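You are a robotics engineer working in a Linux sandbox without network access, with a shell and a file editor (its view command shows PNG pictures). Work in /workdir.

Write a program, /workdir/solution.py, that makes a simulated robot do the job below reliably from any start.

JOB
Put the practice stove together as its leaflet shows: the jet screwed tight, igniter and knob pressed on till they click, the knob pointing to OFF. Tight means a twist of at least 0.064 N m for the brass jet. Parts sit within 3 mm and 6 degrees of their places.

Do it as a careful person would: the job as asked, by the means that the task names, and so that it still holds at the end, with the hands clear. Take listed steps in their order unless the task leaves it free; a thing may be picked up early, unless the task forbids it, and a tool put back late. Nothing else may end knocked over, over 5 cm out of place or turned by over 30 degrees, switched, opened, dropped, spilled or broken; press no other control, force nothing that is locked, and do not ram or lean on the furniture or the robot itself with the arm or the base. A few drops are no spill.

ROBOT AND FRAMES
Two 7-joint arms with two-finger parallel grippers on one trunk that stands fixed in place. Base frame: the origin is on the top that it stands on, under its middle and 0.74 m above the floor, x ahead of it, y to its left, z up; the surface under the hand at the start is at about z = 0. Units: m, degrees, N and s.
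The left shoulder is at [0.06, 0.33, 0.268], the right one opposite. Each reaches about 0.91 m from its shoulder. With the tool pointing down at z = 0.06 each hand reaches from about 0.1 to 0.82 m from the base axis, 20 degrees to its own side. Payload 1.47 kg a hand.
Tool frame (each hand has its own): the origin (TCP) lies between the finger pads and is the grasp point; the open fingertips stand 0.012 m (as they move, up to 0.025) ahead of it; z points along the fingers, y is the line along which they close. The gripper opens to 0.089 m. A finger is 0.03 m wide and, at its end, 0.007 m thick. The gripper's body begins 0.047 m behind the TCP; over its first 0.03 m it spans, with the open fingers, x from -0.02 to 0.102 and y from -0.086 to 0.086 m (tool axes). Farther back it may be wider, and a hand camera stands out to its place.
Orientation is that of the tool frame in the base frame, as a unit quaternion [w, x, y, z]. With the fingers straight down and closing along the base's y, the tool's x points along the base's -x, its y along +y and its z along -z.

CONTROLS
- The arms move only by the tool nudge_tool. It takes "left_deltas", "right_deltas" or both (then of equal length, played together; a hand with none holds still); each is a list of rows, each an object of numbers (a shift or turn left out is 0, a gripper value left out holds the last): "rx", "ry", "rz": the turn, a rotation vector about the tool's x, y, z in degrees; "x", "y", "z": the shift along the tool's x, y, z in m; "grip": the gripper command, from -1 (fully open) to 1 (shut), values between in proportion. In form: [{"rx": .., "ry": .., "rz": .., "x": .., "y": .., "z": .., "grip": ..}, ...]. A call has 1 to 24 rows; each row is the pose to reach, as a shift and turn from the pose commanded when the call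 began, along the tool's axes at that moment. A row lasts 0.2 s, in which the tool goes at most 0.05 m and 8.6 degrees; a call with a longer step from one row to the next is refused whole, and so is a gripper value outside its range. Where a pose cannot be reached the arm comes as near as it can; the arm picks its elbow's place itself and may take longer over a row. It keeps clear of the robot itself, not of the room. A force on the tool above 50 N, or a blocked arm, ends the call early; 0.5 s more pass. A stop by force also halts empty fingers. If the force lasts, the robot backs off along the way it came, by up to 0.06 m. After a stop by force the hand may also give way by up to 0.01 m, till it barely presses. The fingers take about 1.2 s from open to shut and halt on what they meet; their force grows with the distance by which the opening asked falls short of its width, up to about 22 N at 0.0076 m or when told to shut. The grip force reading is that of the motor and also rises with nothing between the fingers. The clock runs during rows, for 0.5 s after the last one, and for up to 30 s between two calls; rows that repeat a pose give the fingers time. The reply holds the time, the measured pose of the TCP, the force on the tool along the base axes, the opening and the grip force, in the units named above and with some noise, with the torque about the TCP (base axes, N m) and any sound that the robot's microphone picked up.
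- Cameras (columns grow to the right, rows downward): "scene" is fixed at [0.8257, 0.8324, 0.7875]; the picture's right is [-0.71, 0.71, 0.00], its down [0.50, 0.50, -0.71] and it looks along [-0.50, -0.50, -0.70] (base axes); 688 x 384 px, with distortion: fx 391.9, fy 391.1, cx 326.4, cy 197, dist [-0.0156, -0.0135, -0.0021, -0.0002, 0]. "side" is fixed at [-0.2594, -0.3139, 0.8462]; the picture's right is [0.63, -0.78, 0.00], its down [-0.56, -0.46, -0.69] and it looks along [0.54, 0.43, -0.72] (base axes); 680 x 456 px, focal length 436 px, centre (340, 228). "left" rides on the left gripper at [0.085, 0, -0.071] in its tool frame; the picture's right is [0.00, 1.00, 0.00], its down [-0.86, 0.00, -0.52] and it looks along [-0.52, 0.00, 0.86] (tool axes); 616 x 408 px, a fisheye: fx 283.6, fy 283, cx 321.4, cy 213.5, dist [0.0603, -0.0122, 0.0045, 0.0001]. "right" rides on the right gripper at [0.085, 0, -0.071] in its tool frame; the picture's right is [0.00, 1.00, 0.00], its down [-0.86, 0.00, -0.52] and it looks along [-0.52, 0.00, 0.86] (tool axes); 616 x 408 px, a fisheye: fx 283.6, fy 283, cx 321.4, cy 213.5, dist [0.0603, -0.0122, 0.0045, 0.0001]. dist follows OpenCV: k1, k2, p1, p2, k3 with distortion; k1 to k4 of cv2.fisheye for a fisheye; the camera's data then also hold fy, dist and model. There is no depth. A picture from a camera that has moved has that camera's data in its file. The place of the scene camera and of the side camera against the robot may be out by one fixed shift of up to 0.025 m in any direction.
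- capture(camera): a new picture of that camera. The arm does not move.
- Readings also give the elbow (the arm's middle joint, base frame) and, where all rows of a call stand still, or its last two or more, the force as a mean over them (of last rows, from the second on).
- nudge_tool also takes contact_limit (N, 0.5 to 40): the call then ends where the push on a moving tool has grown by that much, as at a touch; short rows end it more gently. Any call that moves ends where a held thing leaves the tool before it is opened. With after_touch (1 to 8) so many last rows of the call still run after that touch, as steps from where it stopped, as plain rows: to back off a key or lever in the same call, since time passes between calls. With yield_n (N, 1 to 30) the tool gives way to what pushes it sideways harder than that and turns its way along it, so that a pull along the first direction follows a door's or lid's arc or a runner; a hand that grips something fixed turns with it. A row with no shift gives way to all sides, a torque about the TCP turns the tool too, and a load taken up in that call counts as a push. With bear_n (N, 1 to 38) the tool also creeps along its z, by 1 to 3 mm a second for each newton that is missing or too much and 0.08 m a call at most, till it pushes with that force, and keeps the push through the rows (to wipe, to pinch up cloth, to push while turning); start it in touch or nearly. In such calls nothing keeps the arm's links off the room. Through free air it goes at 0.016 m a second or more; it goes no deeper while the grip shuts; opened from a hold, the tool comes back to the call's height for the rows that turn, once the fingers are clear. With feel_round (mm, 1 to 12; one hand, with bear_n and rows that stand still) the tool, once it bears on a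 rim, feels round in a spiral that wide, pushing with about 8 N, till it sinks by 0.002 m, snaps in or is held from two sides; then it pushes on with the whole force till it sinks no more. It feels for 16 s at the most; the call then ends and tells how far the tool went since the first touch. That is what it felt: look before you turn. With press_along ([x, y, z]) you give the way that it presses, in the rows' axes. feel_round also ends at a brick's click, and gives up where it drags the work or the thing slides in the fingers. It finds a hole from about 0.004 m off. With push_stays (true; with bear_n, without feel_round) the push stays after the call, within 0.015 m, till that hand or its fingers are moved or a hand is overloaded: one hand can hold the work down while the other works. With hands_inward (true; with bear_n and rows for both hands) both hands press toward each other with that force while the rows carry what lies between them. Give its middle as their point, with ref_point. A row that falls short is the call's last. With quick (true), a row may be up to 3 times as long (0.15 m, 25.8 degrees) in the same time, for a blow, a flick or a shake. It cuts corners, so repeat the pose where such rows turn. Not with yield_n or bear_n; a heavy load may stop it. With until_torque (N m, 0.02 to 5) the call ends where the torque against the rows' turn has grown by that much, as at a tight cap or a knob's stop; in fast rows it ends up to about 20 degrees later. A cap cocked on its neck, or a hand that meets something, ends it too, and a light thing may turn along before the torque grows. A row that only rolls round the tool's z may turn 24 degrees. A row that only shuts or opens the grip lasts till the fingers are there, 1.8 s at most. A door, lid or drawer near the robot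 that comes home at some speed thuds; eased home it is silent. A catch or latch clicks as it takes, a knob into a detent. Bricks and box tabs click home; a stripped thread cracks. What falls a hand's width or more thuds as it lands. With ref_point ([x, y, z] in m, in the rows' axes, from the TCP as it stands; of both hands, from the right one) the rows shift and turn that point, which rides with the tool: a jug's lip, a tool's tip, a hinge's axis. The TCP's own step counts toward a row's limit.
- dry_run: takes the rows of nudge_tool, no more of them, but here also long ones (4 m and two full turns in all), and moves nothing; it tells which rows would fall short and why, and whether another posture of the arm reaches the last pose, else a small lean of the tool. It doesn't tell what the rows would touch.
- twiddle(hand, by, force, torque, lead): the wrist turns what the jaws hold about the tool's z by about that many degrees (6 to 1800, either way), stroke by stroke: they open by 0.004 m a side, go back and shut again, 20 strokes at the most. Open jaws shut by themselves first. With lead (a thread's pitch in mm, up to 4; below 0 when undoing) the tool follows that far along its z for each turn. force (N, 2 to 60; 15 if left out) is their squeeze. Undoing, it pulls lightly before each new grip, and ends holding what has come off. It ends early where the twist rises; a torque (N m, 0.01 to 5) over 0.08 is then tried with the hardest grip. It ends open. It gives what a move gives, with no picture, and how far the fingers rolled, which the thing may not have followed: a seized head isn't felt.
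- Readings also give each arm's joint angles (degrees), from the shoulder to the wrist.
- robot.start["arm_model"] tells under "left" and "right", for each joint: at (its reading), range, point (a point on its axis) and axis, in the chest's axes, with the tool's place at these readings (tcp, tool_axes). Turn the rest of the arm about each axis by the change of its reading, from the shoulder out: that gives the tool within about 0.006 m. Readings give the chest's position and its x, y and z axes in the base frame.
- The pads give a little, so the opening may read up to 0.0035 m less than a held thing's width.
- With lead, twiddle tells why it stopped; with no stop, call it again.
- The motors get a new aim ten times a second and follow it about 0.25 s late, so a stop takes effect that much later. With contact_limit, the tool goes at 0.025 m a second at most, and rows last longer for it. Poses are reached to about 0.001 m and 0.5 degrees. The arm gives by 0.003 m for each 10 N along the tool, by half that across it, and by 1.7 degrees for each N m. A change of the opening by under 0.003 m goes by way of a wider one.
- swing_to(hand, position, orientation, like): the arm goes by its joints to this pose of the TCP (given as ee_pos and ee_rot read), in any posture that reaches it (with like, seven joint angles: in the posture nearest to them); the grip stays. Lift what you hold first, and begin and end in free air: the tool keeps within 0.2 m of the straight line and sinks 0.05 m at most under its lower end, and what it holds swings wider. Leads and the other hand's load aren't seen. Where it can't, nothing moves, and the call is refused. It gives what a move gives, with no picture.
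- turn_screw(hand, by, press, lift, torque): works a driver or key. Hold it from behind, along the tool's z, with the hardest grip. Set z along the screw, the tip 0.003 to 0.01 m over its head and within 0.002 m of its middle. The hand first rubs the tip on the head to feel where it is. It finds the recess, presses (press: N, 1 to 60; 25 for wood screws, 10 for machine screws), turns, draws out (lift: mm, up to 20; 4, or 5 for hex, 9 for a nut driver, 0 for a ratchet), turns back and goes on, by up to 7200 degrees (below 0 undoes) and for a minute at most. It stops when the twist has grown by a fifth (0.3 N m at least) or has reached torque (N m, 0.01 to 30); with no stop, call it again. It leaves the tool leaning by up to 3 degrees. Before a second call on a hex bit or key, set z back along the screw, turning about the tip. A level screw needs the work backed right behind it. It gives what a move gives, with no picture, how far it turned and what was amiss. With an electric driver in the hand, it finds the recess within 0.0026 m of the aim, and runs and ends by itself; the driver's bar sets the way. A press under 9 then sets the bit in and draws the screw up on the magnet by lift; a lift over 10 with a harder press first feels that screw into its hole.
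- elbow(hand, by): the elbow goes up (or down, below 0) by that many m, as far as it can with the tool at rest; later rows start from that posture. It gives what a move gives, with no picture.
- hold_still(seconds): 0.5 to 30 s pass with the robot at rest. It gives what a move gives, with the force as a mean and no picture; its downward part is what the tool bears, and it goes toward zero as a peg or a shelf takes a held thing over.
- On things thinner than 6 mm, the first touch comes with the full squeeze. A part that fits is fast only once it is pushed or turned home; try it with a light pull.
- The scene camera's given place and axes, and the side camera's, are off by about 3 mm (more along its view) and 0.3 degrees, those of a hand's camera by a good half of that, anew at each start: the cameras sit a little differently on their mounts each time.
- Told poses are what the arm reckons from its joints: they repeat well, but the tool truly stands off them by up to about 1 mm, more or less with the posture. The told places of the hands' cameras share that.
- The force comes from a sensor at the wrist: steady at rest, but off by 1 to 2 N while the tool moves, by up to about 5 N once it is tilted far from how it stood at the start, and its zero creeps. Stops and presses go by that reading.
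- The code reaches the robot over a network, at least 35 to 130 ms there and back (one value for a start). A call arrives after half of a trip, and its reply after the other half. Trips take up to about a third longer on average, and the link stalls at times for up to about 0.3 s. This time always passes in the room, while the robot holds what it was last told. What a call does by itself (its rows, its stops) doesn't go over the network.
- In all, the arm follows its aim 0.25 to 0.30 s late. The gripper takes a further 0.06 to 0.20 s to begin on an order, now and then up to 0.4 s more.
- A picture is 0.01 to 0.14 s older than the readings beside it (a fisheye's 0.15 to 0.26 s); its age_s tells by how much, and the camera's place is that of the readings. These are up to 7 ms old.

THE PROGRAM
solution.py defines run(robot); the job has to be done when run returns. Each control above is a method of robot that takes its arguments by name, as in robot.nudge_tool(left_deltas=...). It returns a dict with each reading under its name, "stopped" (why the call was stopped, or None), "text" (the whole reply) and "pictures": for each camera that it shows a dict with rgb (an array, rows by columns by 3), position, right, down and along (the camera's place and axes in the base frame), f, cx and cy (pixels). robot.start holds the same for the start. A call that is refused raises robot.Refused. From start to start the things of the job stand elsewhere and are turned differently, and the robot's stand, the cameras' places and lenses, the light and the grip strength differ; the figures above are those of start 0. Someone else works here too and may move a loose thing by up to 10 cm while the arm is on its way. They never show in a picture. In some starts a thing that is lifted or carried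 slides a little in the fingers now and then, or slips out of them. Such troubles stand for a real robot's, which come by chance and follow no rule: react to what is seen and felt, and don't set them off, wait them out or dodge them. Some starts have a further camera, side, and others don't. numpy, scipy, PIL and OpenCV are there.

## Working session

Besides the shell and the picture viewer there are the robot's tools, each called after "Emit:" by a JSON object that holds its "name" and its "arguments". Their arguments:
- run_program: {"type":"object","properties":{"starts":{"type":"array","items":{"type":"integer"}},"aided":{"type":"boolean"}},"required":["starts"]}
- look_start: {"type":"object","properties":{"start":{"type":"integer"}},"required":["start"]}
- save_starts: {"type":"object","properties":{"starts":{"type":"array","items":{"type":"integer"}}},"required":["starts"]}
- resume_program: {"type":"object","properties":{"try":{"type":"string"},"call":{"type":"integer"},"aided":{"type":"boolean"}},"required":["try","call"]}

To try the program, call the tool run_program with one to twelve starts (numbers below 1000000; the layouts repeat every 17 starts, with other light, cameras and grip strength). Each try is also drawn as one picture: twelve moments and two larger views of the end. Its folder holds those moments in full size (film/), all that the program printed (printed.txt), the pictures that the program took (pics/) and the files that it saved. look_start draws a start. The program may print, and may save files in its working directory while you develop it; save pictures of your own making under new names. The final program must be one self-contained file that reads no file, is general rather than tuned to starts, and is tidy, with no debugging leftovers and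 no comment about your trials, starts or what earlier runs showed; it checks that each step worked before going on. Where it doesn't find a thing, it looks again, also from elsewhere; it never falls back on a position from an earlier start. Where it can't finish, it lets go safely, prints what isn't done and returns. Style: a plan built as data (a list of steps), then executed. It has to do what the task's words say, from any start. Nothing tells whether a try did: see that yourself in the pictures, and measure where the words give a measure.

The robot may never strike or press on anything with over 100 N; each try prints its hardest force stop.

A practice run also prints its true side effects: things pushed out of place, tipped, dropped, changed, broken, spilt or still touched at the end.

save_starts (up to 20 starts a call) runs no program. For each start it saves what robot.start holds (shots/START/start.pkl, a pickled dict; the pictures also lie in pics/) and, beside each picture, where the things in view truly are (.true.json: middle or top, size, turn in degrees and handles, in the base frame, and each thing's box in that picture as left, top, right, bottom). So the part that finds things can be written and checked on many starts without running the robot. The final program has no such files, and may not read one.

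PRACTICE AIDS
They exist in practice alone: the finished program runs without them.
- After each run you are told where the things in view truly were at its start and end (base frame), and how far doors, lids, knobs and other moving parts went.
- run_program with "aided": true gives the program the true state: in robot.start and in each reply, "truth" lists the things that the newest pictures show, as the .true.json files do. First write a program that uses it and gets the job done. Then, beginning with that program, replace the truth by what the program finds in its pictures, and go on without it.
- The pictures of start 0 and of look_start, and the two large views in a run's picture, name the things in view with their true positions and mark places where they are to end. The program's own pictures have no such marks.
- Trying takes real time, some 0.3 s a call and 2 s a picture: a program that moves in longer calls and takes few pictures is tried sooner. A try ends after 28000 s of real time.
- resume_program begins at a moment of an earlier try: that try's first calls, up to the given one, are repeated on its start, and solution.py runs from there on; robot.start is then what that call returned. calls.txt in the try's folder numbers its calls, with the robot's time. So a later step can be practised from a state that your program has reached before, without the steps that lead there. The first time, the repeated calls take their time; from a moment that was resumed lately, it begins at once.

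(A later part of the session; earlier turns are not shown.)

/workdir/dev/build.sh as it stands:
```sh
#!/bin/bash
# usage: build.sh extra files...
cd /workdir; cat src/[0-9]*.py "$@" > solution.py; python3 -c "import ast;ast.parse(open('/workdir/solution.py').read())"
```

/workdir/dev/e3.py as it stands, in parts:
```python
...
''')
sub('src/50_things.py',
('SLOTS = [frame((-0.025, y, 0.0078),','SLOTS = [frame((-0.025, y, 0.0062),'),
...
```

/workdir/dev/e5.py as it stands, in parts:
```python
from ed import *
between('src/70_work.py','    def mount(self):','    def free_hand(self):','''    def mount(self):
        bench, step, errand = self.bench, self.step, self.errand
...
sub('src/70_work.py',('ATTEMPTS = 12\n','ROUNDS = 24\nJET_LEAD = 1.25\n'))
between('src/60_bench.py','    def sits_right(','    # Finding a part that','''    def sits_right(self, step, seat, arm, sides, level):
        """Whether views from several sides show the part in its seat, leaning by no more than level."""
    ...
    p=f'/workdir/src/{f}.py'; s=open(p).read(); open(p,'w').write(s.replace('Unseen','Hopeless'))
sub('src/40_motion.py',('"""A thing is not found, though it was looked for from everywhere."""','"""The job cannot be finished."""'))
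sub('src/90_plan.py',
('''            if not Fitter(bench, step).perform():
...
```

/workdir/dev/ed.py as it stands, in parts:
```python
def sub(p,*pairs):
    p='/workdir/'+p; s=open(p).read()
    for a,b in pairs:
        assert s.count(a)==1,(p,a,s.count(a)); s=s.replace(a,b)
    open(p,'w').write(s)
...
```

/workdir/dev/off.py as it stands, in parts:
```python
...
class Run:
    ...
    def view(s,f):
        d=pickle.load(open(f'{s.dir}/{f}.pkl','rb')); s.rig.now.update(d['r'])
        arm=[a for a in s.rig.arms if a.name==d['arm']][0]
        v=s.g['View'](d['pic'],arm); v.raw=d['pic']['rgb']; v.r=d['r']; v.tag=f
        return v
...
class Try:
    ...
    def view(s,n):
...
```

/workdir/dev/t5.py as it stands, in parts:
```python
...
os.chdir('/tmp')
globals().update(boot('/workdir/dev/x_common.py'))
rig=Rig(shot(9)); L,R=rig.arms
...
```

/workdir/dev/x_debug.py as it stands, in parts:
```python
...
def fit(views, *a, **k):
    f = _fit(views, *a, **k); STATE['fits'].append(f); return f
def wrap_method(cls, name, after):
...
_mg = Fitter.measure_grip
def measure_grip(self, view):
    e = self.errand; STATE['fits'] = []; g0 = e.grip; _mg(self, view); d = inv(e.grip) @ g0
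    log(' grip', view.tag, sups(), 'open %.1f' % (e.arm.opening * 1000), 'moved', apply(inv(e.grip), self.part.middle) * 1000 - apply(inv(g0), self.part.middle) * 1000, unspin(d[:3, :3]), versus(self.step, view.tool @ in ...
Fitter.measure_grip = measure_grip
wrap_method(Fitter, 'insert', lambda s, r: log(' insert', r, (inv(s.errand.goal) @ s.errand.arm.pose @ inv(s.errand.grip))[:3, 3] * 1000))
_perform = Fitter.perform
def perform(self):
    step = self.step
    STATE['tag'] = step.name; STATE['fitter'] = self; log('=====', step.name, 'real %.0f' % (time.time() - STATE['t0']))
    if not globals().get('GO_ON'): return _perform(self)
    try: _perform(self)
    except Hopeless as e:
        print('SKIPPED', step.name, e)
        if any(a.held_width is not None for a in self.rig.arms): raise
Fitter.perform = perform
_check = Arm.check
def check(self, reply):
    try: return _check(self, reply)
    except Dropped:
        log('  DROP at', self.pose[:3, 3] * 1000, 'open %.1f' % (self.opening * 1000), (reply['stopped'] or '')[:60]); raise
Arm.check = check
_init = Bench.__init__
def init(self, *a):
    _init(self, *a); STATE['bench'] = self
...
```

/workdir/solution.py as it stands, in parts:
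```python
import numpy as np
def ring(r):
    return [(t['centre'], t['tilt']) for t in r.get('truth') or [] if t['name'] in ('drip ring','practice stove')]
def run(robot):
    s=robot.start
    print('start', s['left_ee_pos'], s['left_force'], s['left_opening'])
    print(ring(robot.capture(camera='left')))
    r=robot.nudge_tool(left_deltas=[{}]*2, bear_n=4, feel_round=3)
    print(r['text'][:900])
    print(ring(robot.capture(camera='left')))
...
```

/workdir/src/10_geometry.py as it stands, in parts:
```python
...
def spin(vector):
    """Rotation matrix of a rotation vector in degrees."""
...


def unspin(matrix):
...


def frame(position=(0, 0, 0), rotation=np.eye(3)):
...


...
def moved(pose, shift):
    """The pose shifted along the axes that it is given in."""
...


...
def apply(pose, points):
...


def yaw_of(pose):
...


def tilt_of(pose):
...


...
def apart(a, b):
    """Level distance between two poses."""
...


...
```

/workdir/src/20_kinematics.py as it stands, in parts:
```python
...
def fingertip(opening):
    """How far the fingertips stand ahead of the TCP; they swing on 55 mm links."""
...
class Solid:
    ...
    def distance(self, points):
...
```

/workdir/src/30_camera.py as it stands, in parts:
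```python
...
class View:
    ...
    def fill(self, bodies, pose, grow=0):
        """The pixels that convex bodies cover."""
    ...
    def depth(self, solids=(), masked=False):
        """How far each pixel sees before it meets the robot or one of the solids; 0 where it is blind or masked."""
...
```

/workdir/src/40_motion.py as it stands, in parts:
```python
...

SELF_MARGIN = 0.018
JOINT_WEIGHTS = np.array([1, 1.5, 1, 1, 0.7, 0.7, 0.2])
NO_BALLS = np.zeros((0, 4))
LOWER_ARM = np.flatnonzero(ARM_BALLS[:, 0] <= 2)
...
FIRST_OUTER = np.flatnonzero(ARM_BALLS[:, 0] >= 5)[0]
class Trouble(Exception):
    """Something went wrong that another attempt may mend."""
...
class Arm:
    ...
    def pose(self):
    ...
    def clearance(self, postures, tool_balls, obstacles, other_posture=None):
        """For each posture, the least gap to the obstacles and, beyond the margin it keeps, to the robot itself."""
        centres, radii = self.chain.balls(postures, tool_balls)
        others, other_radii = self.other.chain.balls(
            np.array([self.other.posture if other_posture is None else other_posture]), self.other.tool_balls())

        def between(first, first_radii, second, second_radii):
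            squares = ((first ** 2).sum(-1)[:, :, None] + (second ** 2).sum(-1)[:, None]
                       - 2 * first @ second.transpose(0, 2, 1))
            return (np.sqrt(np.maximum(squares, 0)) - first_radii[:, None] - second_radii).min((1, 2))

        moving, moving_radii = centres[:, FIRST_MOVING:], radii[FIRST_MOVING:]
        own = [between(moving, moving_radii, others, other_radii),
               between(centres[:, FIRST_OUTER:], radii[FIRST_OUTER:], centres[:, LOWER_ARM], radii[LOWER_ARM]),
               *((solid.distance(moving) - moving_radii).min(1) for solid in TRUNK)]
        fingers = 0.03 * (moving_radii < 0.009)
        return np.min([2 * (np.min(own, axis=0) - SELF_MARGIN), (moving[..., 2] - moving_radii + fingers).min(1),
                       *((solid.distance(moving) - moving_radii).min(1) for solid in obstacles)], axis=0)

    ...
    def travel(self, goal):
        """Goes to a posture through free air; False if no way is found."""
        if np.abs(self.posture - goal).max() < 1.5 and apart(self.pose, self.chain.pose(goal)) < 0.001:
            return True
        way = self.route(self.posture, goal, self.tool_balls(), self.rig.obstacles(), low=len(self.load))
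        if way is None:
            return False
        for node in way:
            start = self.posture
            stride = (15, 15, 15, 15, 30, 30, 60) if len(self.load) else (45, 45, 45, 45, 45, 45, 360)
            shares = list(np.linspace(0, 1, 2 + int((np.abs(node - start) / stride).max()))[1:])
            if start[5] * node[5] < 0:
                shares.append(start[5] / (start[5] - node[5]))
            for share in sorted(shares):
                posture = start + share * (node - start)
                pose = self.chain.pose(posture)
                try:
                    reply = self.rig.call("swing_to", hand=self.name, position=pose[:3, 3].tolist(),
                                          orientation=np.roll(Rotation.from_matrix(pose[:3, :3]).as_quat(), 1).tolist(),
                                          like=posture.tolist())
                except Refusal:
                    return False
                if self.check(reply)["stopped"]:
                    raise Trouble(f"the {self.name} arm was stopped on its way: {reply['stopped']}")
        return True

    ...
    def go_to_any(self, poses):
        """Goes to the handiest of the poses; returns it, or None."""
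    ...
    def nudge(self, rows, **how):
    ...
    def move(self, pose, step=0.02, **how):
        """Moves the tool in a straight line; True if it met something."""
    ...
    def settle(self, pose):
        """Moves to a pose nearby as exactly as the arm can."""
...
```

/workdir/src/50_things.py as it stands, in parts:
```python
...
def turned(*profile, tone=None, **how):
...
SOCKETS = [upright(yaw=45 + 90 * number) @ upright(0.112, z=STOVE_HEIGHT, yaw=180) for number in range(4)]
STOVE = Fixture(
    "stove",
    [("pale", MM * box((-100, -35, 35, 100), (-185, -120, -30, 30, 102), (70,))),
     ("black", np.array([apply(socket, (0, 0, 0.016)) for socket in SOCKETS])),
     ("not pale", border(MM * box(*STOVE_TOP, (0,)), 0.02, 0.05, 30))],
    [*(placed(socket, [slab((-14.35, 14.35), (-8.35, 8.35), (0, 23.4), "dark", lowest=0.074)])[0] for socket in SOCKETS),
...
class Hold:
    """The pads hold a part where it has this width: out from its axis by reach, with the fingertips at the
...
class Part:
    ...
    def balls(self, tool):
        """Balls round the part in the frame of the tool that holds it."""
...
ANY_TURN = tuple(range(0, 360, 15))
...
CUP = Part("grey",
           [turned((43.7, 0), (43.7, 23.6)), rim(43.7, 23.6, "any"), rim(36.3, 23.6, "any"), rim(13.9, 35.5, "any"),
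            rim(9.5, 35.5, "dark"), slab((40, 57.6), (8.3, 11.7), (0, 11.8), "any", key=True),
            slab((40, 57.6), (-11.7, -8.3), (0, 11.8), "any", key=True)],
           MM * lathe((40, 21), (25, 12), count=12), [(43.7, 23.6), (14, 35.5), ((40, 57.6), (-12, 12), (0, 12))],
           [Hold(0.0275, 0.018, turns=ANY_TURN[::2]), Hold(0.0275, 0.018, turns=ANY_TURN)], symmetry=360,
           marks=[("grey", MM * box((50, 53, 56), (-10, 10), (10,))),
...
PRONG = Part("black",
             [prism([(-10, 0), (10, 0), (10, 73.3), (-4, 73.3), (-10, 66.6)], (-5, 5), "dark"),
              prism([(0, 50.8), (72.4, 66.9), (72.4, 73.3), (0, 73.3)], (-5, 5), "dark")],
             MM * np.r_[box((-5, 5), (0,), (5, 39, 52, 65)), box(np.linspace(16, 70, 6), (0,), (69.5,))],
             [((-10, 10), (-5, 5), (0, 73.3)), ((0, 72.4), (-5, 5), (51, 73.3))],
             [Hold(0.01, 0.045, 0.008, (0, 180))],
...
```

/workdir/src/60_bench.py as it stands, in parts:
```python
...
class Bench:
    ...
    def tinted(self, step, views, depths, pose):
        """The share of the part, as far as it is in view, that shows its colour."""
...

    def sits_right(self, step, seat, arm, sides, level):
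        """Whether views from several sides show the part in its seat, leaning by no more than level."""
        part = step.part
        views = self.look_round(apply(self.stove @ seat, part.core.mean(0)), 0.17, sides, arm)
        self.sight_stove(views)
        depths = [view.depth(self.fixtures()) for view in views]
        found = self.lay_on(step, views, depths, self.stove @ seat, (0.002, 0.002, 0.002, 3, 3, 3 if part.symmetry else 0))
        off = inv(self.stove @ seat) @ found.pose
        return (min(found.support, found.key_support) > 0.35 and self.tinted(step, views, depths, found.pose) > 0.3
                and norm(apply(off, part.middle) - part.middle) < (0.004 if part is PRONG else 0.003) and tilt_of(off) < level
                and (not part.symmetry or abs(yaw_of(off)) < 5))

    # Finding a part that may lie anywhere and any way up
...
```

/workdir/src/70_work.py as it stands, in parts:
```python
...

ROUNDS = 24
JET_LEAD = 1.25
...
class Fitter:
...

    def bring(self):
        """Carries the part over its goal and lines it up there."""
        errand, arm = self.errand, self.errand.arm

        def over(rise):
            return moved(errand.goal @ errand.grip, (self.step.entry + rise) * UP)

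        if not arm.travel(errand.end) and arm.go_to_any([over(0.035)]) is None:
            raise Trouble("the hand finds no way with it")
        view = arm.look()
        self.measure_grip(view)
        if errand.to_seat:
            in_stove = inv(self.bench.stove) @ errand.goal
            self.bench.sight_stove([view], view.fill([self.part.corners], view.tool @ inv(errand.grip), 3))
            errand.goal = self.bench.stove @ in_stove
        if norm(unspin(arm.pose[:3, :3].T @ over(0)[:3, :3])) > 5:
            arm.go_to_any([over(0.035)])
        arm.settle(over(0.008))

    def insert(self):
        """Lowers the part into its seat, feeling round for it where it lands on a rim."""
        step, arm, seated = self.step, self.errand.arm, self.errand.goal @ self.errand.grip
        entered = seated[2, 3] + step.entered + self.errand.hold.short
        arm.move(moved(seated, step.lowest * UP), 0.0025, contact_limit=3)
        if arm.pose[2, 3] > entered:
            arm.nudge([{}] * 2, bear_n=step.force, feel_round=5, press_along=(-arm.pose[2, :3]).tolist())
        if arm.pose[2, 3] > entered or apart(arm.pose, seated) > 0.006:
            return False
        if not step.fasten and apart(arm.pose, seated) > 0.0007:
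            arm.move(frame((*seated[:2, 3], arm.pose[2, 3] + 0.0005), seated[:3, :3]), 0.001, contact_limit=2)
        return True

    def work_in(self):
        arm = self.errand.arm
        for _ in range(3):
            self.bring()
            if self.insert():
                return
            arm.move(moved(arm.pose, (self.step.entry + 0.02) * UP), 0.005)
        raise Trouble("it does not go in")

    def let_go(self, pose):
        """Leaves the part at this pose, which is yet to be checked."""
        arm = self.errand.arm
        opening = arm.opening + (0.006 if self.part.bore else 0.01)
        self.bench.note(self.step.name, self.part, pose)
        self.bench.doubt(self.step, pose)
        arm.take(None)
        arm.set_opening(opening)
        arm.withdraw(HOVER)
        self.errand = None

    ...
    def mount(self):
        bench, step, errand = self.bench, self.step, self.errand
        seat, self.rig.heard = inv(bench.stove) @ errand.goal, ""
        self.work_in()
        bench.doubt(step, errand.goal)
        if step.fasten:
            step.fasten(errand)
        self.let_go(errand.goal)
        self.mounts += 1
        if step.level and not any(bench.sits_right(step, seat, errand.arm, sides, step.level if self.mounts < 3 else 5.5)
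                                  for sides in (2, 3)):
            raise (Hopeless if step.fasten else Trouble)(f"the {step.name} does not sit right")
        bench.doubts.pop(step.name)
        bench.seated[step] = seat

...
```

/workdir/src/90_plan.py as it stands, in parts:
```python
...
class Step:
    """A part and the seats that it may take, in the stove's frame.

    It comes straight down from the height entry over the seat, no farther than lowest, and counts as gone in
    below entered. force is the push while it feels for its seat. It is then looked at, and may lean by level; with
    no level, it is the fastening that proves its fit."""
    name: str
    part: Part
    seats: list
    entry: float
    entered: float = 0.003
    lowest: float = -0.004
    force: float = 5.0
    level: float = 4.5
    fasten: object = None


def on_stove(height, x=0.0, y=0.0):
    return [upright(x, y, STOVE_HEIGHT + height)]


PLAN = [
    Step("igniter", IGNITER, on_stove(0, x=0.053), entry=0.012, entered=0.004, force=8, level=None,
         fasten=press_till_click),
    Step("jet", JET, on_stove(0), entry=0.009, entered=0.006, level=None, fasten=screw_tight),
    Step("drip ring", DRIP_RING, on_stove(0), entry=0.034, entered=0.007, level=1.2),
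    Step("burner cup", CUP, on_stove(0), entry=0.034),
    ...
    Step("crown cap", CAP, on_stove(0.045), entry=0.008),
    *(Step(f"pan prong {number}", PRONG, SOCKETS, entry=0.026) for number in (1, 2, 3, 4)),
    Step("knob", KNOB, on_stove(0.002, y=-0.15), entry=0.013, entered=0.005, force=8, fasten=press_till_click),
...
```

```bash
cd /workdir; awk '/===== flame ring cover/,/===== crown cap/' runs/019_start36/log.txt | cut -c1-220; echo; grep -h -B1 -A1 "feel_round" runs/019_*/log.txt | cut -c1-200 | head -120
```

```text
[443 718s] ===== flame ring cover real 893
[443 718s]  plan left seat from [ 324. -224.    0.] q [ 65.  30.   0. 100.   0.  50.  95.] [ 42. -30.   0. 154.   0.  56. 132.] lean 0
[448 725s]  refine 071_flame-ring-cover_pick True 0.98/252 | truth-est [1.2 0.2 1.1] tilt 0 vs 0.0
[448 725s]  plan left seat from [ 321.8 -224.2    0. ] q [ 65.  30.   0. 100.   0.  50.  95.] [ 42. -30.   0. 154.   0.  56. 132.] lean 0
[453 732s]  refine 072_flame-ring-cover_pick True 0.88/303 | truth-est [1.  0.8 1.1] tilt 0 vs 0.0
[458 738s]  grip 073_flame-ring-cover_pick 0.93/263 max 0.94 open 27.5 moved [-1.1  0.1 -0.2] [-0.  -0.1  0.7] | truth-est [0.9 0.3 0.1] tilt 0 vs 0.3
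[465 745s]  grip 074_flame-ring-cover_bring 0.84/262 max 0.84 open 27.5 moved [ 0.8 -0.6  0.1] [0.  0.1 0.1] | truth-est [0.5 0.4 0.3] tilt 0 vs 0.2
[465 745s]  stove 1.00/84 [318.  130.4] 0.09
[469 750s]     nudge_tool {'contact_limit': 3} stopped in row 6 (left hand): the force on the tool changed by as much as was asked; the c []
[470 768s]     nudge_tool {'bear_n': 5.0, 'feel_round': 5}  ['the left tool went since the first touch: [0.001, 0.0035, 0.0]']
[471 769s]     nudge_tool {'contact_limit': 2} stopped in row 3 (left hand): the force on the tool changed by as much as was asked; the c []
[471 769s]  insert True [2.9 0.2 0.1]
[480 782s]  stove 0.98/299 [318.7 129.7] 0.03
[480 782s]  SITS False 0.90/583 key 0.50 [3.4 1.4 0.4] tilt 0.1 yaw 0.0 | truth-est [1.3 4.3 1.1] tilt 0 vs 0.0
[489 793s]  stove 0.98/446 [318.8 129.7] 0.04
[489 793s]  SITS False 0.88/873 key 0.50 [3.3 1.5 0.7] tilt 0.2 yaw 0.0 | truth-est [1.2 4.3 1.1] tilt 0 vs 0.0
[489 793s] PRINT flame ring cover: the flame ring cover does not sit right
[498 805s]   guesses 080 0.09 ['0.70t', '0.69t', '0.69t', '0.68t', '0.67t'] | truth-est [-1.2 -3.9  3.4] tilt 0 vs 59.7
[498 805s]  RECOGNISE 080_flame-ring-cover_close_in 3 [318.  130.4 104.8] True 0.32/559 max 0.90 | truth-est [0.8 0.7 1.2] tilt 0 vs 0.0
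[498 805s]  plan left seat from [319.2 133.3 100. ] q [ 32. -30.   0. 151.   0.  59.  31.] [ 33. -29.   0. 153.   0.  55.  33.] lean 0
[504 816s]  refine 083_flame-ring-cover_pick True 0.88/302 | truth-est [1.4 1.2 1.2] tilt 0 vs 0.0
[509 821s]  grip 084_flame-ring-cover_pick 0.86/264 max 0.86 open 27.5 moved [-1.6  0.7 -0.5] [-0.1 -0.2  0.7] | truth-est [1.7 0.7 0. ] tilt 0 vs 0.3
[512 824s]  grip 085_flame-ring-cover_bring 0.85/262 max 0.88 open 27.5 moved [-0.5 -0.3  0.1] [ 0.1 -0.   0.3] | truth-est [ 2.  -0.   0.6] tilt 0 vs 0.3
[512 824s]  stove 0.99/109 [318.7 129.8] 0.06
[516 829s]     nudge_tool {'contact_limit': 3} stopped in row 6 (left hand): the force on the tool changed by as much as was asked; the c []
[517 833s]     nudge_tool {'bear_n': 5.0, 'feel_round': 5} stopped in row 2 (left hand): it sank and bears again, or is held from two sides; the comm ['the left tool went since the first touch: [-0.0012, 0.0009, -0.0054]
[517 833s]  insert True [-1.   0.7 -0.1]
[526 844s]  stove 0.98/283 [318.7 129.6] 0.04
[526 844s]  SITS True 0.91/583 key 0.50 [-0.2  0.8  0.7] tilt 0.3 yaw 0.0 | truth-est [1.3 1.4 1.1] tilt 0 vs 0.0
[526 844s] ===== crown real 1120
[526 844s]  plan right seat from [ 333. -368.    0.] q [  -8.  -26.    0.  166.    0.   41. -128.] [ 61.  13.   0. 108.   0.  59. -89.] lean 0
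[532 856s]  refine 088_crown_pick True 0.89/210 | truth-est [ 1.  -0.6  0. ] tilt 0 vs 0.0
[532 856s]  plan right seat from [ 332.  -367.4    0. ] q [  -8.  -27.    0.  166.    0.   41. -128.] [ 61.  13.   0. 108.   0.  59. -89.] lean 0
[537 863s]  refine 089_crown_pick True 0.69/279 | truth-est [ 1.  -0.8  0. ] tilt 0 vs 0.0
[542 868s]  grip 090_crown_pick 0.91/213 max 0.91 open 39.7 moved [-0.3 -0.5  0.2] [-0.1 -1.2 -0. ] | truth-est [ 0.2 -0.6  0.2] tilt 0 vs 1.1
[552 878s]  grip 091_crown_bring 0.79/210 max 0.79 open 39.7 moved [ 0.  -0.   0.1] [-0.2  1.8 -0. ] | truth-est [0.7 0.3 0.2] tilt 0 vs 0.6
[552 878s]  stove 0.98/128 [319.2 129.9] -0.02
[557 884s]     nudge_tool {'contact_limit': 2} stopped in row 1 (right hand): the force on the tool changed by as much as was asked; the  []
[557 884s]  insert True [ 0.5  0.4 -0.2]
[566 897s]  stove 0.99/242 [319.1 130.1] -0.02
[566 897s]  SITS True 0.82/427 key 0.50 [ 0.5  0.  -0.6] tilt 0.8 yaw -0.0 | truth-est [ 0.9 -0.1  0. ] tilt 0 vs 0.0
[566 897s] ===== crown cap real 1193

[323 517s]     nudge_tool {'contact_limit': 3} stopped in row 7 (left hand): the force on the tool changed by as much as was asked; the c []
[324 520s]     nudge_tool {'bear_n': 5.0, 'feel_round': 5} stopped in row 2 (left hand): it sank and bears again, or is held from two sides; the comm ['the left tool went since the first touch: [-0.00
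[324 520s]  insert False [-0.3  0.8 17.9]
--
[333 531s]     nudge_tool {'contact_limit': 3} stopped in row 8 (left hand): the force on the tool changed by as much as was asked; the c []
[334 535s]     nudge_tool {'bear_n': 5.0, 'feel_round': 5} stopped in row 2 (left hand): it sank and bears again, or is held from two sides; the comm ['the left tool went since the first touch: [-0.00
[334 535s]  insert False [-1.4 -0.9 16.3]
--
[344 547s]     nudge_tool {'contact_limit': 3} stopped in row 7 (left hand): the force on the tool changed by as much as was asked; the c []
[345 552s]     nudge_tool {'bear_n': 5.0, 'feel_round': 5} stopped in row 2 (left hand): it sank and bears again, or is held from two sides; the comm ['the left tool went since the first touch: [-0.00
[345 552s]  insert False [ 0.3  0.3 19.4]
--
[598 885s]     nudge_tool {'contact_limit': 3} stopped in row 11 (left hand): the force on the tool changed by as much as was asked; the  []
[599 904s]     nudge_tool {'bear_n': 5.0, 'feel_round': 5}  ['the left tool went since the first touch: [-0.0004, -0.0001, 0.0]']
[599 904s]  insert True [-0.1  0.  -0.9]
--
[635 950s]     nudge_tool {'contact_limit': 3} stopped in row 8 (left hand): the force on the tool changed by as much as was asked; the c []
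[636 968s]     nudge_tool {'bear_n': 5.0, 'feel_round': 5} stopped in row 2 (left hand): it sank and bears again, or is held from two sides; the comm ['the left tool went since the first touch: [0.004
[637 969s]     nudge_tool {'contact_limit': 2} stopped in row 2 (left hand): the force on the tool changed by as much as was asked; the c []
--
[677 1021s]     nudge_tool {'contact_limit': 3} stopped in row 8 (right hand): the force on the tool changed by as much as was asked; the  []
[678 1024s]     nudge_tool {'bear_n': 5.0, 'feel_round': 5} stopped in row 2 (right hand): it sank and bears again, or is held from two sides; the com ['the right tool went since the first touch: [-0.
[679 1026s]  insert True [-1.3 -0.  -0.5]
--
[714 1075s]     nudge_tool {'contact_limit': 3} stopped in row 14 (left hand): the force on the tool changed by as much as was asked; the  []
[715 1092s]     nudge_tool {'bear_n': 5.0, 'feel_round': 5}  ['the left tool went since the first touch: [0.0021, -0.0016, 0.0]']
[715 1092s]  insert False [-0.5  1.   5. ]
--
[723 1102s]     nudge_tool {'contact_limit': 3} stopped in row 9 (left hand): the force on the tool changed by as much as was asked; the c []
[724 1121s]     nudge_tool {'bear_n': 5.0, 'feel_round': 5}  ['the left tool went since the first touch: [0.0015, 0.0008, -0.0001]']
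[724 1121s]  insert False [-0.8  1.3  4.2]
--
[732 1130s]     nudge_tool {'contact_limit': 3} stopped in row 6 (left hand): the force on the tool changed by as much as was asked; the c []
[733 1149s]     nudge_tool {'bear_n': 5.0, 'feel_round': 5}  ['the left tool went since the first touch: [-0.0011, -0.0003, 0.0]']
[733 1149s]  insert False [-1.1  0.3  4.8]
--
[746 1168s]     nudge_tool {'contact_limit': 3} stopped in row 15 (left hand): the force on the tool changed by as much as was asked; the  []
[747 1185s]     nudge_tool {'bear_n': 5.0, 'feel_round': 5}  ['the left tool went since the first touch: [0.0047, -0.0024, -0.0001]']
[747 1185s]  insert False [ 4.7 -2.3  3.8]
--
[755 1194s]     nudge_tool {'contact_limit': 3} stopped in row 3 (left hand): the force on the tool changed by as much as was asked; the c []
[756 1201s]     nudge_tool {'bear_n': 5.0, 'feel_round': 5} stopped in row 2 (left hand): it sank and bears again, or is held from two sides; the comm ['the left tool went since the first touch: [0.00
[756 1201s]  insert False [ 0.2 -2.4  3.2]
--
[762 1208s]     nudge_tool {'contact_limit': 3} stopped in row 4 (left hand): the force on the tool changed by as much as was asked; the c []
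[763 1213s]     nudge_tool {'bear_n': 5.0, 'feel_round': 5} stopped in row 2 (left hand): it sank and bears again, or is held from two sides; the comm ['the left tool went since the first touch: [-0.0
[764 1214s]  insert True [-0.4  0.1  2.5]
--
[802 1274s]     nudge_tool {'contact_limit': 3} stopped in row 8 (left hand): the force on the tool changed by as much as was asked; the c []
[803 1293s]     nudge_tool {'bear_n': 5.0, 'feel_round': 5}  ['the left tool went since the first touch: [0.0003, 0.0007, 0.0]']
[804 1294s]  insert True [-0.4 -0.  -0.9]
--
[673 1020s]     nudge_tool {'contact_limit': 3} stopped in row 10 (right hand): the force on the tool changed by as much as was asked; the []
[674 1039s]     nudge_tool {'bear_n': 5.0, 'feel_round': 5}  ['the right tool went since the first touch: [-0.0004, 0.0002, 0.0003]']
[675 1040s]  insert True [-0.2 -0.2 -0.1]
--
[759 1156s]     nudge_tool {'contact_limit': 3} stopped in row 10 (left hand): the force on the tool changed by as much as was asked; the  []
[760 1175s]     nudge_tool {'bear_n': 5.0, 'feel_round': 5}  ['the left tool went since the first touch: [0.0009, 0.0017, 0.0002]']
[761 1176s]     nudge_tool {'contact_limit': 2} stopped in row 2 (left hand): the force on the tool changed by as much as was asked; the c []
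--
[260 375s]     nudge_tool {'contact_limit': 3} stopped in row 5 (left hand): the force on the tool changed by as much as was asked; the c []
[261 382s]     nudge_tool {'bear_n': 5.0, 'feel_round': 5} stopped in row 2 (left hand): it sank and bears again, or is held from two sides; the comm ['the left tool went since the first touch: [-0.00
[261 382s]  insert True [-0.6  0.4  4.3]
--
[469 750s]     nudge_tool {'contact_limit': 3} stopped in row 6 (left hand): the force on the tool changed by as much as was asked; the c []
[470 768s]     nudge_tool {'bear_n': 5.0, 'feel_round': 5}  ['the left tool went since the first touch: [0.001, 0.0035, 0.0]']
[471 769s]     nudge_tool {'contact_limit': 2} stopped in row 3 (left hand): the force on the tool changed by as much as was asked; the c []
--
[516 829s]     nudge_tool {'contact_limit': 3} stopped in row 6 (left hand): the force on the tool changed by as much as was asked; the c []
[517 833s]     nudge_tool {'bear_n': 5.0, 'feel_round': 5} stopped in row 2 (left hand): it sank and bears again, or is held from two sides; the comm ['the left tool went since the first touch: [-0.00
[517 833s]  insert True [-1.   0.7 -0.1]
--
[630 978s]     nudge_tool {'contact_limit': 3} stopped in row 8 (right hand): the force on the tool changed by as much as was asked; the  []
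[631 997s]     nudge_tool {'bear_n': 5.0, 'feel_round': 5}  ['the right tool went since the first touch: [0.0003, -0.0007, 0.0001]']
[632 998s]  insert True [-0.6 -0.9 -1.1]
--
[666 1042s]     nudge_tool {'contact_limit': 3} stopped in row 11 (right hand): the force on the tool changed by as much as was asked; the []
[667 1061s]     nudge_tool {'bear_n': 5.0, 'feel_round': 5}  ['the right tool went since the first touch: [0.001, -0.0008, 0.0]']
[668 1062s]  insert True [-1.7 -0.2 -1.2]
--
[704 1110s]     nudge_tool {'contact_limit': 3} stopped in row 8 (right hand): the force on the tool changed by as much as was asked; the  []
[705 1120s]     nudge_tool {'bear_n': 5.0, 'feel_round': 5} stopped in row 2 (right hand): it sank and bears again, or is held from two sides; the com ['the right tool went since the first touch: [0.0
[705 1120s]  insert True [-0.9  0.3 -0.4]
--
[746 1176s]     nudge_tool {'contact_limit': 3} stopped in row 11 (left hand): the force on the tool changed by as much as was asked; the  []
[747 1189s]     nudge_tool {'bear_n': 5.0, 'feel_round': 5} stopped in row 2 (left hand): it sank and bears again, or is held from two sides; the comm ['the left tool went since the first touch: [0.00
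[748 1190s]     nudge_tool {'contact_limit': 2} stopped in row 2 (left hand): the force on the tool changed by as much as was asked; the c []
--
[449 719s]     nudge_tool {'contact_limit': 3} stopped in row 8 (right hand): the force on the tool changed by as much as was asked; the  []
[450 723s]     nudge_tool {'bear_n': 5.0, 'feel_round': 5} stopped in row 2 (right hand): it sank and bears again, or is held from two sides; the com ['the right tool went since the first touch: [0.00
[451 724s]     nudge_tool {'contact_limit': 2} stopped in row 2 (right hand): the force on the tool changed by as much as was asked; the  []
--
[485 770s]     nudge_tool {'contact_limit': 3} stopped in row 7 (right hand): the force on the tool changed by as much as was asked; the  []
[486 774s]     nudge_tool {'bear_n': 5.0, 'feel_round': 5} stopped in row 2 (right hand): it sank and bears again, or is held from two sides; the com ['the right tool went since the first touch: [0.00
[487 776s]     nudge_tool {'contact_limit': 2} stopped in row 2 (right hand): the force on the tool changed by as much as was asked; the  []
--
[523 827s]     nudge_tool {'contact_limit': 3} stopped in row 7 (right hand): the force on the tool changed by as much as was asked; the  []
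[524 840s]     nudge_tool {'bear_n': 5.0, 'feel_round': 5} stopped in row 2 (right hand): it sank and bears again, or is held from two sides; the com ['the right tool went since the first touch: [0.00
[525 841s]  insert True [-1.  -0.1  0. ]
--
[563 893s]     nudge_tool {'contact_limit': 3} stopped in row 8 (left hand): the force on the tool changed by as much as was asked; the c []
[564 899s]     nudge_tool {'bear_n': 5.0, 'feel_round': 5} stopped in row 2 (left hand): it sank and bears again, or is held from two sides; the comm ['the left tool went since the first touch: [0.001
[565 900s]     nudge_tool {'contact_limit': 2} stopped in row 3 (left hand): the force on the tool changed by as much as was asked; the c []
--
[563 888s]     nudge_tool {'contact_limit': 3} stopped in row 7 (right hand): the force on the tool changed by as much as was asked; the  []
[564 892s]     nudge_tool {'bear_n': 5.0, 'feel_round': 5} stopped in row 2 (right hand): it sank and bears again, or is held from two sides; the com ['the right tool went since the first touch: [0.00
[564 892s]  insert True [-0.8  0.5 -0.8]
--
[598 935s]     nudge_tool {'contact_limit': 3} stopped in row 7 (right hand): the force on the tool changed by as much as was asked; the  []
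[599 943s]     nudge_tool {'bear_n': 5.0, 'feel_round': 5} stopped in row 2 (right hand): it sank and bears again, or is held from two sides; the com ['the right tool went since the first touch: [-0.0
[600 944s]  insert True [-0.4  0.5 -0.2]
--
[637 996s]     nudge_tool {'contact_limit': 3} stopped in row 9 (right hand): the force on the tool changed by as much as was asked; the  []
[638 1016s]     nudge_tool {'bear_n': 5.0, 'feel_round': 5}  ['the right tool went since the first touch: [0.0005, 0.0, -0.0001]']
[638 1016s]  insert True [-1.4  0.6 -0.8]
--
[437 682s]     nudge_tool {'contact_limit': 3} stopped in row 7 (right hand): the force on the tool changed by as much as was asked; the  []
[438 701s]     nudge_tool {'bear_n': 5.0, 'feel_round': 5}  ['the right tool went since the first touch: [0.0, -0.0003, -0.0004]']
[439 702s]  insert True [-1.1 -0.8 -1. ]
--
```

```bash
cd /workdir; cat > /tmp/e.py <<'E'
import sys; sys.path.insert(0,'/workdir/dev')
from ed import *
sub('src/50_things.py',("[Hold(0.0275, 0.018, turns=ANY_TURN[::2]), Hold","[Hold(0.0275, 0.018, turns=range(90, 271, 30)), Hold"))
sub('src/40_motion.py',("SELF_MARGIN = 0.018\n","ARM_MARGIN, TRUNK_MARGIN = 0.024, 0.018\n"),
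("""        own = [between(moving, moving_radii, others, other_radii),
               between(centres[:, FIRST_OUTER:], radii[FIRST_OUTER:], centres[:, LOWER_ARM], radii[LOWER_ARM]),
               *((solid.distance(moving) - moving_radii).min(1) for solid in TRUNK)]
""","""        own = [between(moving, moving_radii, others, other_radii) - ARM_MARGIN,
               between(centres[:, FIRST_OUTER:], radii[FIRST_OUTER:], centres[:, LOWER_ARM], radii[LOWER_ARM]) - ARM_MARGIN,
               *((solid.distance(moving) - moving_radii).min(1) - TRUNK_MARGIN for solid in TRUNK)]
"""),
("2 * (np.min(own, axis=0) - SELF_MARGIN)","2 * np.min(own, axis=0)"),
("if np.abs(self.posture - goal).max() < 1.5 and apart(self.pose, self.chain.pose(goal)) < 0.001:","if np.abs(self.posture - goal).max() < 6 and norm((self.pose - self.chain.pose(goal))[:3, 3]) < 0.008:"))
between('src/70_work.py',"    def measure_grip","    def bring",'''    def measure_grip(self, view):
        """Finds how the part now sits between the pads; it may have slid down and turned."""
        errand, loose = self.errand, 1 if self.part.bore else 0.3
        depths = [view.depth(masked=view.fill([piece.points for piece in STOVE.pieces], self.bench.stove, 3))]
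        pads = view.tool @ frame((0, 0, fingertip(errand.hold.width) - 0.005))
        before = view.tool @ inv(errand.grip)
        spread = (0.0012, 0.0005, 0.002, 2 * loose, 2.5, 3 if self.part is CUP else loose)
        fits = [fit([view], depths, self.part.pieces,
                    moved(pads @ frame(rotation=spin((0, turn, 0))) @ inv(pads) @ before, -slide * UP), spread, 6, pads)
                for slide, turn in itertools.product((0, 0.005, 0.01, 0.015, 0.02), (0, -8, 8))]

        def merit(found):
            change = found.pose @ inv(before) @ pads
            shift, turn = (change - pads)[:3, 3], norm(unspin((inv(pads) @ change)[:3, :3]))
            return ((found.support - 0.3) * found.count / max(np.mean([each.count for each in fits]), 1) - turn / 60
                    - abs(shift[2]) / 0.2 - norm(shift[:2]) / 0.03 - max(shift[2] - 0.001, 0) / 0.02)

        best = max(fits, key=merit)
        if best.support > 0.4:
            errand.grip = inv(best.pose) @ view.tool
            errand.arm.load = self.part.balls(errand.grip)

''')
between('src/70_work.py',"    def insert","    def let_go",'''    def insert(self, aside):
        """Lowers the part into its seat. Where it lands on a rim it is pushed, then moved round till it sinks."""
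        step, arm, seated = self.step, self.errand.arm, self.errand.goal @ self.errand.grip
        entered = seated[2, 3] + step.entered + self.errand.hold.short
        push = {"bear_n": step.force, "press_along": (-arm.pose[2, :3]).tolist()}
        aim = moved(seated, aside * np.cross(seated[:3, 1], UP))
        arm.settle(moved(aim, (step.entry + 0.008) * UP))
        arm.move(moved(aim, step.lowest * UP), 0.0025, contact_limit=3)
        if arm.pose[2, 3] > entered:
            arm.nudge([{}] * 8, **push)
        if arm.pose[2, 3] > entered or step.catches:
            arm.nudge([{}] * 2, feel_round=3 if step.catches else 5, **push)
        if arm.pose[2, 3] > entered or apart(arm.pose, seated) > 0.012:
            return False
        if not step.fasten and not step.catches and apart(arm.pose, seated) > 0.001:
            arm.move(moved(arm.pose, 0.001 * UP))
            arm.move(frame((*seated[:2, 3], arm.pose[2, 3]), seated[:3, :3]), 0.001, contact_limit=4)
        return True

    def work_in(self):
        arm = self.errand.arm
        for aside in (0, 0.004, -0.004):
            self.bring()
            if self.insert(aside):
                return
            arm.move(moved(arm.pose, (self.step.entry + 0.02) * UP), 0.005)
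        raise Trouble("it does not go in")

''')
sub('src/70_work.py',
('''        """Carries the part over its goal and lines it up there."""
        errand, arm = self.errand, self.errand.arm

        def over(rise):
            return moved(errand.goal @ errand.grip, (self.step.entry + rise) * UP)

        if not arm.travel(errand.end) and arm.go_to_any([over(0.035)]) is None:''','''        """Carries the part over its goal, and measures there how it is held and where the goal is."""
        errand, arm = self.errand, self.errand.arm

        def above():
            return moved(errand.goal @ errand.grip, (self.step.entry + 0.035) * UP)

        if not arm.travel(errand.end) and arm.go_to_any([above()]) is None:'''),
('''over(0)[:3, :3])) > 5:
            arm.go_to_any([over(0.035)])
        arm.settle(over(0.008))
''','''above()[:3, :3])) > 5:
            arm.go_to_any([above()])
'''),
('''            self.bring()
            errand.arm.move(moved(errand.goal @ errand.grip, -0.003 * UP), 0.0025, contact_limit=3)
''','''            self.bring()
            errand.arm.settle(moved(errand.goal @ errand.grip, (self.step.entry + 0.008) * UP))
            errand.arm.move(moved(errand.goal @ errand.grip, -0.003 * UP), 0.0025, contact_limit=3)
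'''),
('''        self.mounts += 1
        if step.level and not any(bench.sits_right(step, seat, errand.arm, sides, step.level if self.mounts < 3 else 5.5)
                                  for sides in (2, 3)):
''','''        lenience, self.mounts = min(1 + 0.15 * self.mounts, 1.45), self.mounts + 1
        if step.slack and not any(bench.sits_right(step, seat, errand.arm, sides, lenience) for sides in (2, 3)):
'''),
("ROUNDS = 24","ROUNDS = 40"))
sub('src/60_bench.py',('''arm, sides, level):
        """Whether views from several sides show the part in its seat, leaning by no more than level."""''','''arm, sides, lenience):
        """Whether views from several sides show the part in its seat, within the step's slack times lenience."""'''),
('''        return (min(found.support, found.key_support) > 0.35 and self.tinted(step, views, depths, found.pose) > 0.3
                and norm(apply(off, part.middle) - part.middle) < (0.004 if part is PRONG else 0.003) and tilt_of(off) < level
                and (not part.symmetry or abs(yaw_of(off)) < 5))
''','''        shift = apply(off, part.middle) - part.middle
        misses = (norm(shift[:2]), abs(shift[2]), max(tilt_of(off), abs(yaw_of(off)) if part.symmetry else 0))
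        return (min(found.support, found.key_support) > 0.35 and self.tinted(step, views, depths, found.pose) > 0.3
                and np.all(np.divide(misses, step.slack) < lenience))
'''))
between('src/90_plan.py',"    It comes straight","def on_stove",'''    It comes straight down from the height entry over the seat, no farther than lowest, and counts as gone in
    below entered. force is the push while it feels for its seat, which it always does if its far side catches
    without the hand feeling it. It is then looked at, and may be off sideways, in height and in degrees by slack;
    with no slack, it is the fastening that proves its fit."""
    name: str
    part: Part
    seats: list
    entry: float
    entered: float = 0.003
    lowest: float = -0.004
    force: float = 5.0
    catches: bool = False
    slack: tuple = (0.0027, 0.0025, 4.5)
    fasten: object = None


''')
sub('src/90_plan.py',("force=8, level=None,","force=8, slack=None,"),("entered=0.006, level=None,","entered=0.006, slack=None,"),
("entered=0.007, level=1.2),","entered=0.007, force=4, catches=True,\n         slack=(0.0027, 0.0016, 1.2)),"),
('''PRONG, SOCKETS, entry=0.026) for number''','''PRONG, SOCKETS, entry=0.026, entered=0.012, lowest=-0.01,
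           slack=(0.004, 0.003, 4.5)) for number'''))
sub('dev/x_debug.py',("wrap_method(Fitter, 'insert', lambda s, r:","wrap_method(Fitter, 'insert', lambda s, r, aside:"))
E
python3 /tmp/e.py; dev/build.sh; cd dev; export OMP_NUM_THREADS=1; (python3 h1.py 0 1 2 3 4 5 6 7 8 > /tmp/a.txt 2>&1 &) ; timeout 570 python3 h1.py 9 10 11 12 13 14 15 16 > /tmp/b.txt 2>&1; cat /tmp/a.txt /tmp/b.txt
```

```text
0 34s l5/6 |lF[lean 0 from [165. 201.]]32/18 l5/4 |l12/9 |l[lean 15 from [240. 419.]]12/1 l0/4 |l0/6 |l0/6 |l0/4 |l1/7 |l6/7 |r6/9 |l1/4 |l5/4 |lF[lean 0 from [115. 215.]]14/7 r1/3 
1 76s r5/5 |l[lean 30 from [ -4. 238.]]16/12 r1/6 |l0/7 |lF[lean 0 from [207. 353.]]23/8 l1/8 |l0/11 |rF5/6 |rF[lean 0 from [  23. -204.]]22/12 r5/6 |r[lean 30 from [ 135. -405.]]11/6 r5/6 |r1/6 |r0/6 |l8/8 |l24/8 |l0/3 
2 33s l[lean 30 from [138. 399.]]10/3 l5/7 |lF[lean 15 from [130. 237.]]14/8 l5/9 |l12/9 |r1/5 |l0/6 |r0/5 |r0/8 |r1/7 |r0/6 |r0/4 |r5/6 |l3/6 |r[lean 30 from [  90. -231.]]10/3 l0/3 
3 25s l5/3 |l[lean 0 from [481. 124.]]14/2 l5/5 |l0/4 |r0/6 |l0/8 |r0/5 |r0/3 |r0/6 |r0/6 |r0/4 |r5/6 |l1/5 |rF[lean 0 from [ 193. -307.]]10/7 l0/7 
9 15s r0/4 |lF7/11 |l5/5 |r0/6 |l0/4 |l0/4 |r1/4 |l0/6 |r0/6 |r0/4 |r5/6 |l0/7 |l0/3 
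10 20s r5/5 |l5/4 |l0/6 |r1/4 |l0/7 |r0/6 |r5/7 |r0/5 |r1/6 |r0/5 |r5/8 |r0/5 |l0/4 
11 34s l5/3 |r[lean 8 from [129. 152.]]10/6 r5/5 |l7/7 |lF[lean 0 from [ 69. 506.]]22/6 l1/5 |l0/4 |l1/4 |r2/6 |l0/4 |r0/5 |r5/7 |r0/4 |l3/6 |l[lean 15 from [109.  39.]]11/3 l0/4 
12 18s r0/4 |r5/4 |l1/7 |r0/4 |l0/6 |r0/4 |l0/3 |rF6/6 |r0/5 |r1/6 |r5/8 |r0/4 |r1/4 
13 32s l[lean 30 from [148. 392.]]10/3 l5/8 |l[lean 15 from [233. 410.]]11/3 l5/6 |l5/5 |l0/4 |l0/6 |r1/5 |l0/4 |l12/8 |r0/6 |r0/4 |r5/6 |l0/6 |rF1/11 
14 16s l1/4 |l5/4 |l1/7 |r0/4 |lF6/6 |r0/4 |l2/5 |rF0/6 |r1/6 |r0/4 |r5/8 |r0/3 |r12/4 
15 18s l5/5 |l5/4 |l0/6 |r1/5 |l0/7 |l2/5 |rF1/9 |l1/7 |r0/6 |r5/7 |r0/4 |l0/7 |l0/2 
16 39s r[lean 30 from [105.  14.]]21/8 r5/5 |l5/3 |l0/4 |r1/3 |l2/4 |r0/6 |l5/5 |l[lean 8 from [  79. -140.]]22/8 l0/4 |r0/6 |r0/4 |r5/8 |r0/3 |l0/3 
```

```bash
cd /workdir; cat /tmp/a.txt; pgrep -af h1.py; grep -n "def insert" -A3 src/70_work.py; grep -n "catches" src/90_plan.py
```

```text
0 34s l5/6 |lF[lean 0 from [165. 201.]]32/18 l5/4 |l12/9 |l[lean 15 from [240. 419.]]12/1 l0/4 |l0/6 |l0/6 |l0/4 |l1/7 |l6/7 |r6/9 |l1/4 |l5/4 |lF[lean 0 from [115. 215.]]14/7 r1/3 
1 76s r5/5 |l[lean 30 from [ -4. 238.]]16/12 r1/6 |l0/7 |lF[lean 0 from [207. 353.]]23/8 l1/8 |l0/11 |rF5/6 |rF[lean 0 from [  23. -204.]]22/12 r5/6 |r[lean 30 from [ 135. -405.]]11/6 r5/6 |r1/6 |r0/6 |l8/8 |l24/8 |l0/3 
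2 33s l[lean 30 from [138. 399.]]10/3 l5/7 |lF[lean 15 from [130. 237.]]14/8 l5/9 |l12/9 |r1/5 |l0/6 |r0/5 |r0/8 |r1/7 |r0/6 |r0/4 |r5/6 |l3/6 |r[lean 30 from [  90. -231.]]10/3 l0/3 
3 25s l5/3 |l[lean 0 from [481. 124.]]14/2 l5/5 |l0/4 |r0/6 |l0/8 |r0/5 |r0/3 |r0/6 |r0/6 |r0/4 |r5/6 |l1/5 |rF[lean 0 from [ 193. -307.]]10/7 l0/7 
4 29s lF[lean 15 from [164. 271.]]9/5 l5/4 |l[lean 30 from [139. 414.]]10/3 l5/7 |l0/6 |l0/4 |l0/8 |l1/4 |rF9/8 |r1/6 |r0/6 |r0/4 |r5/6 |l5/8 |l[lean 0 from [  57. -126.]]14/5 l0/3 
5 26s lF2/9 |r[lean 8 from [ 96. 143.]]21/4 r5/4 |l0/6 |r5/6 |l0/8 |l1/4 |r0/3 |r1/7 |r0/6 |r0/4 |r5/6 |l1/5 |l[lean 0 from [124.  12.]]14/5 l0/4 
6 23s l5/3 |l[lean 0 from [471. 143.]]14/3 l5/4 |l0/6 |r1/5 |l0/7 |r1/5 |l[lean 8 from [  97. -149.]]15/6 l1/4 |l[lean 15 from [ 187. -220.]]7/3 l1/7 |r0/6 |r0/4 |r5/6 |l0/6 |l0/2 
7 19s lF7/6 |r5/4 |l0/6 |r1/4 |l0/8 |l[lean 15 from [   9. -188.]]31/9 l0/4 |r0/6 |l0/4 |r0/6 |r0/5 |r5/8 |r0/3 |l0/6 
8 15s r0/3 |l[lean 8 from [120. -15.]]21/9 l5/8 |l12/5 |r1/5 |l0/8 |r1/5 |r0/6 |rF8/6 |r5/5 |r0/6 |r5/8 |l3/7 |rF1/8 
222:    def insert(self, aside):
223-        """Lowers the part into its seat. Where it lands on a rim it is pushed, then moved round till it sinks."""
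224-        step, arm, seated = self.step, self.errand.arm, self.errand.goal @ self.errand.grip
225-        entered = seated[2, 3] + step.entered + self.errand.hold.short
8:    below entered. force is the push while it feels for its seat, which it always does if its far side catches
18:    catches: bool = False
31:    Step("drip ring", DRIP_RING, on_stove(0), entry=0.034, entered=0.007, force=4, catches=True,
```

```bash
cd /workdir; dev/build.sh dev/x_debug.py dev/x_drop.py; wc -l solution.py; df -h /workdir | tail -1
```

```text
2028 solution.py
/dev/vda        252G  4.1G   78G   5% /
```

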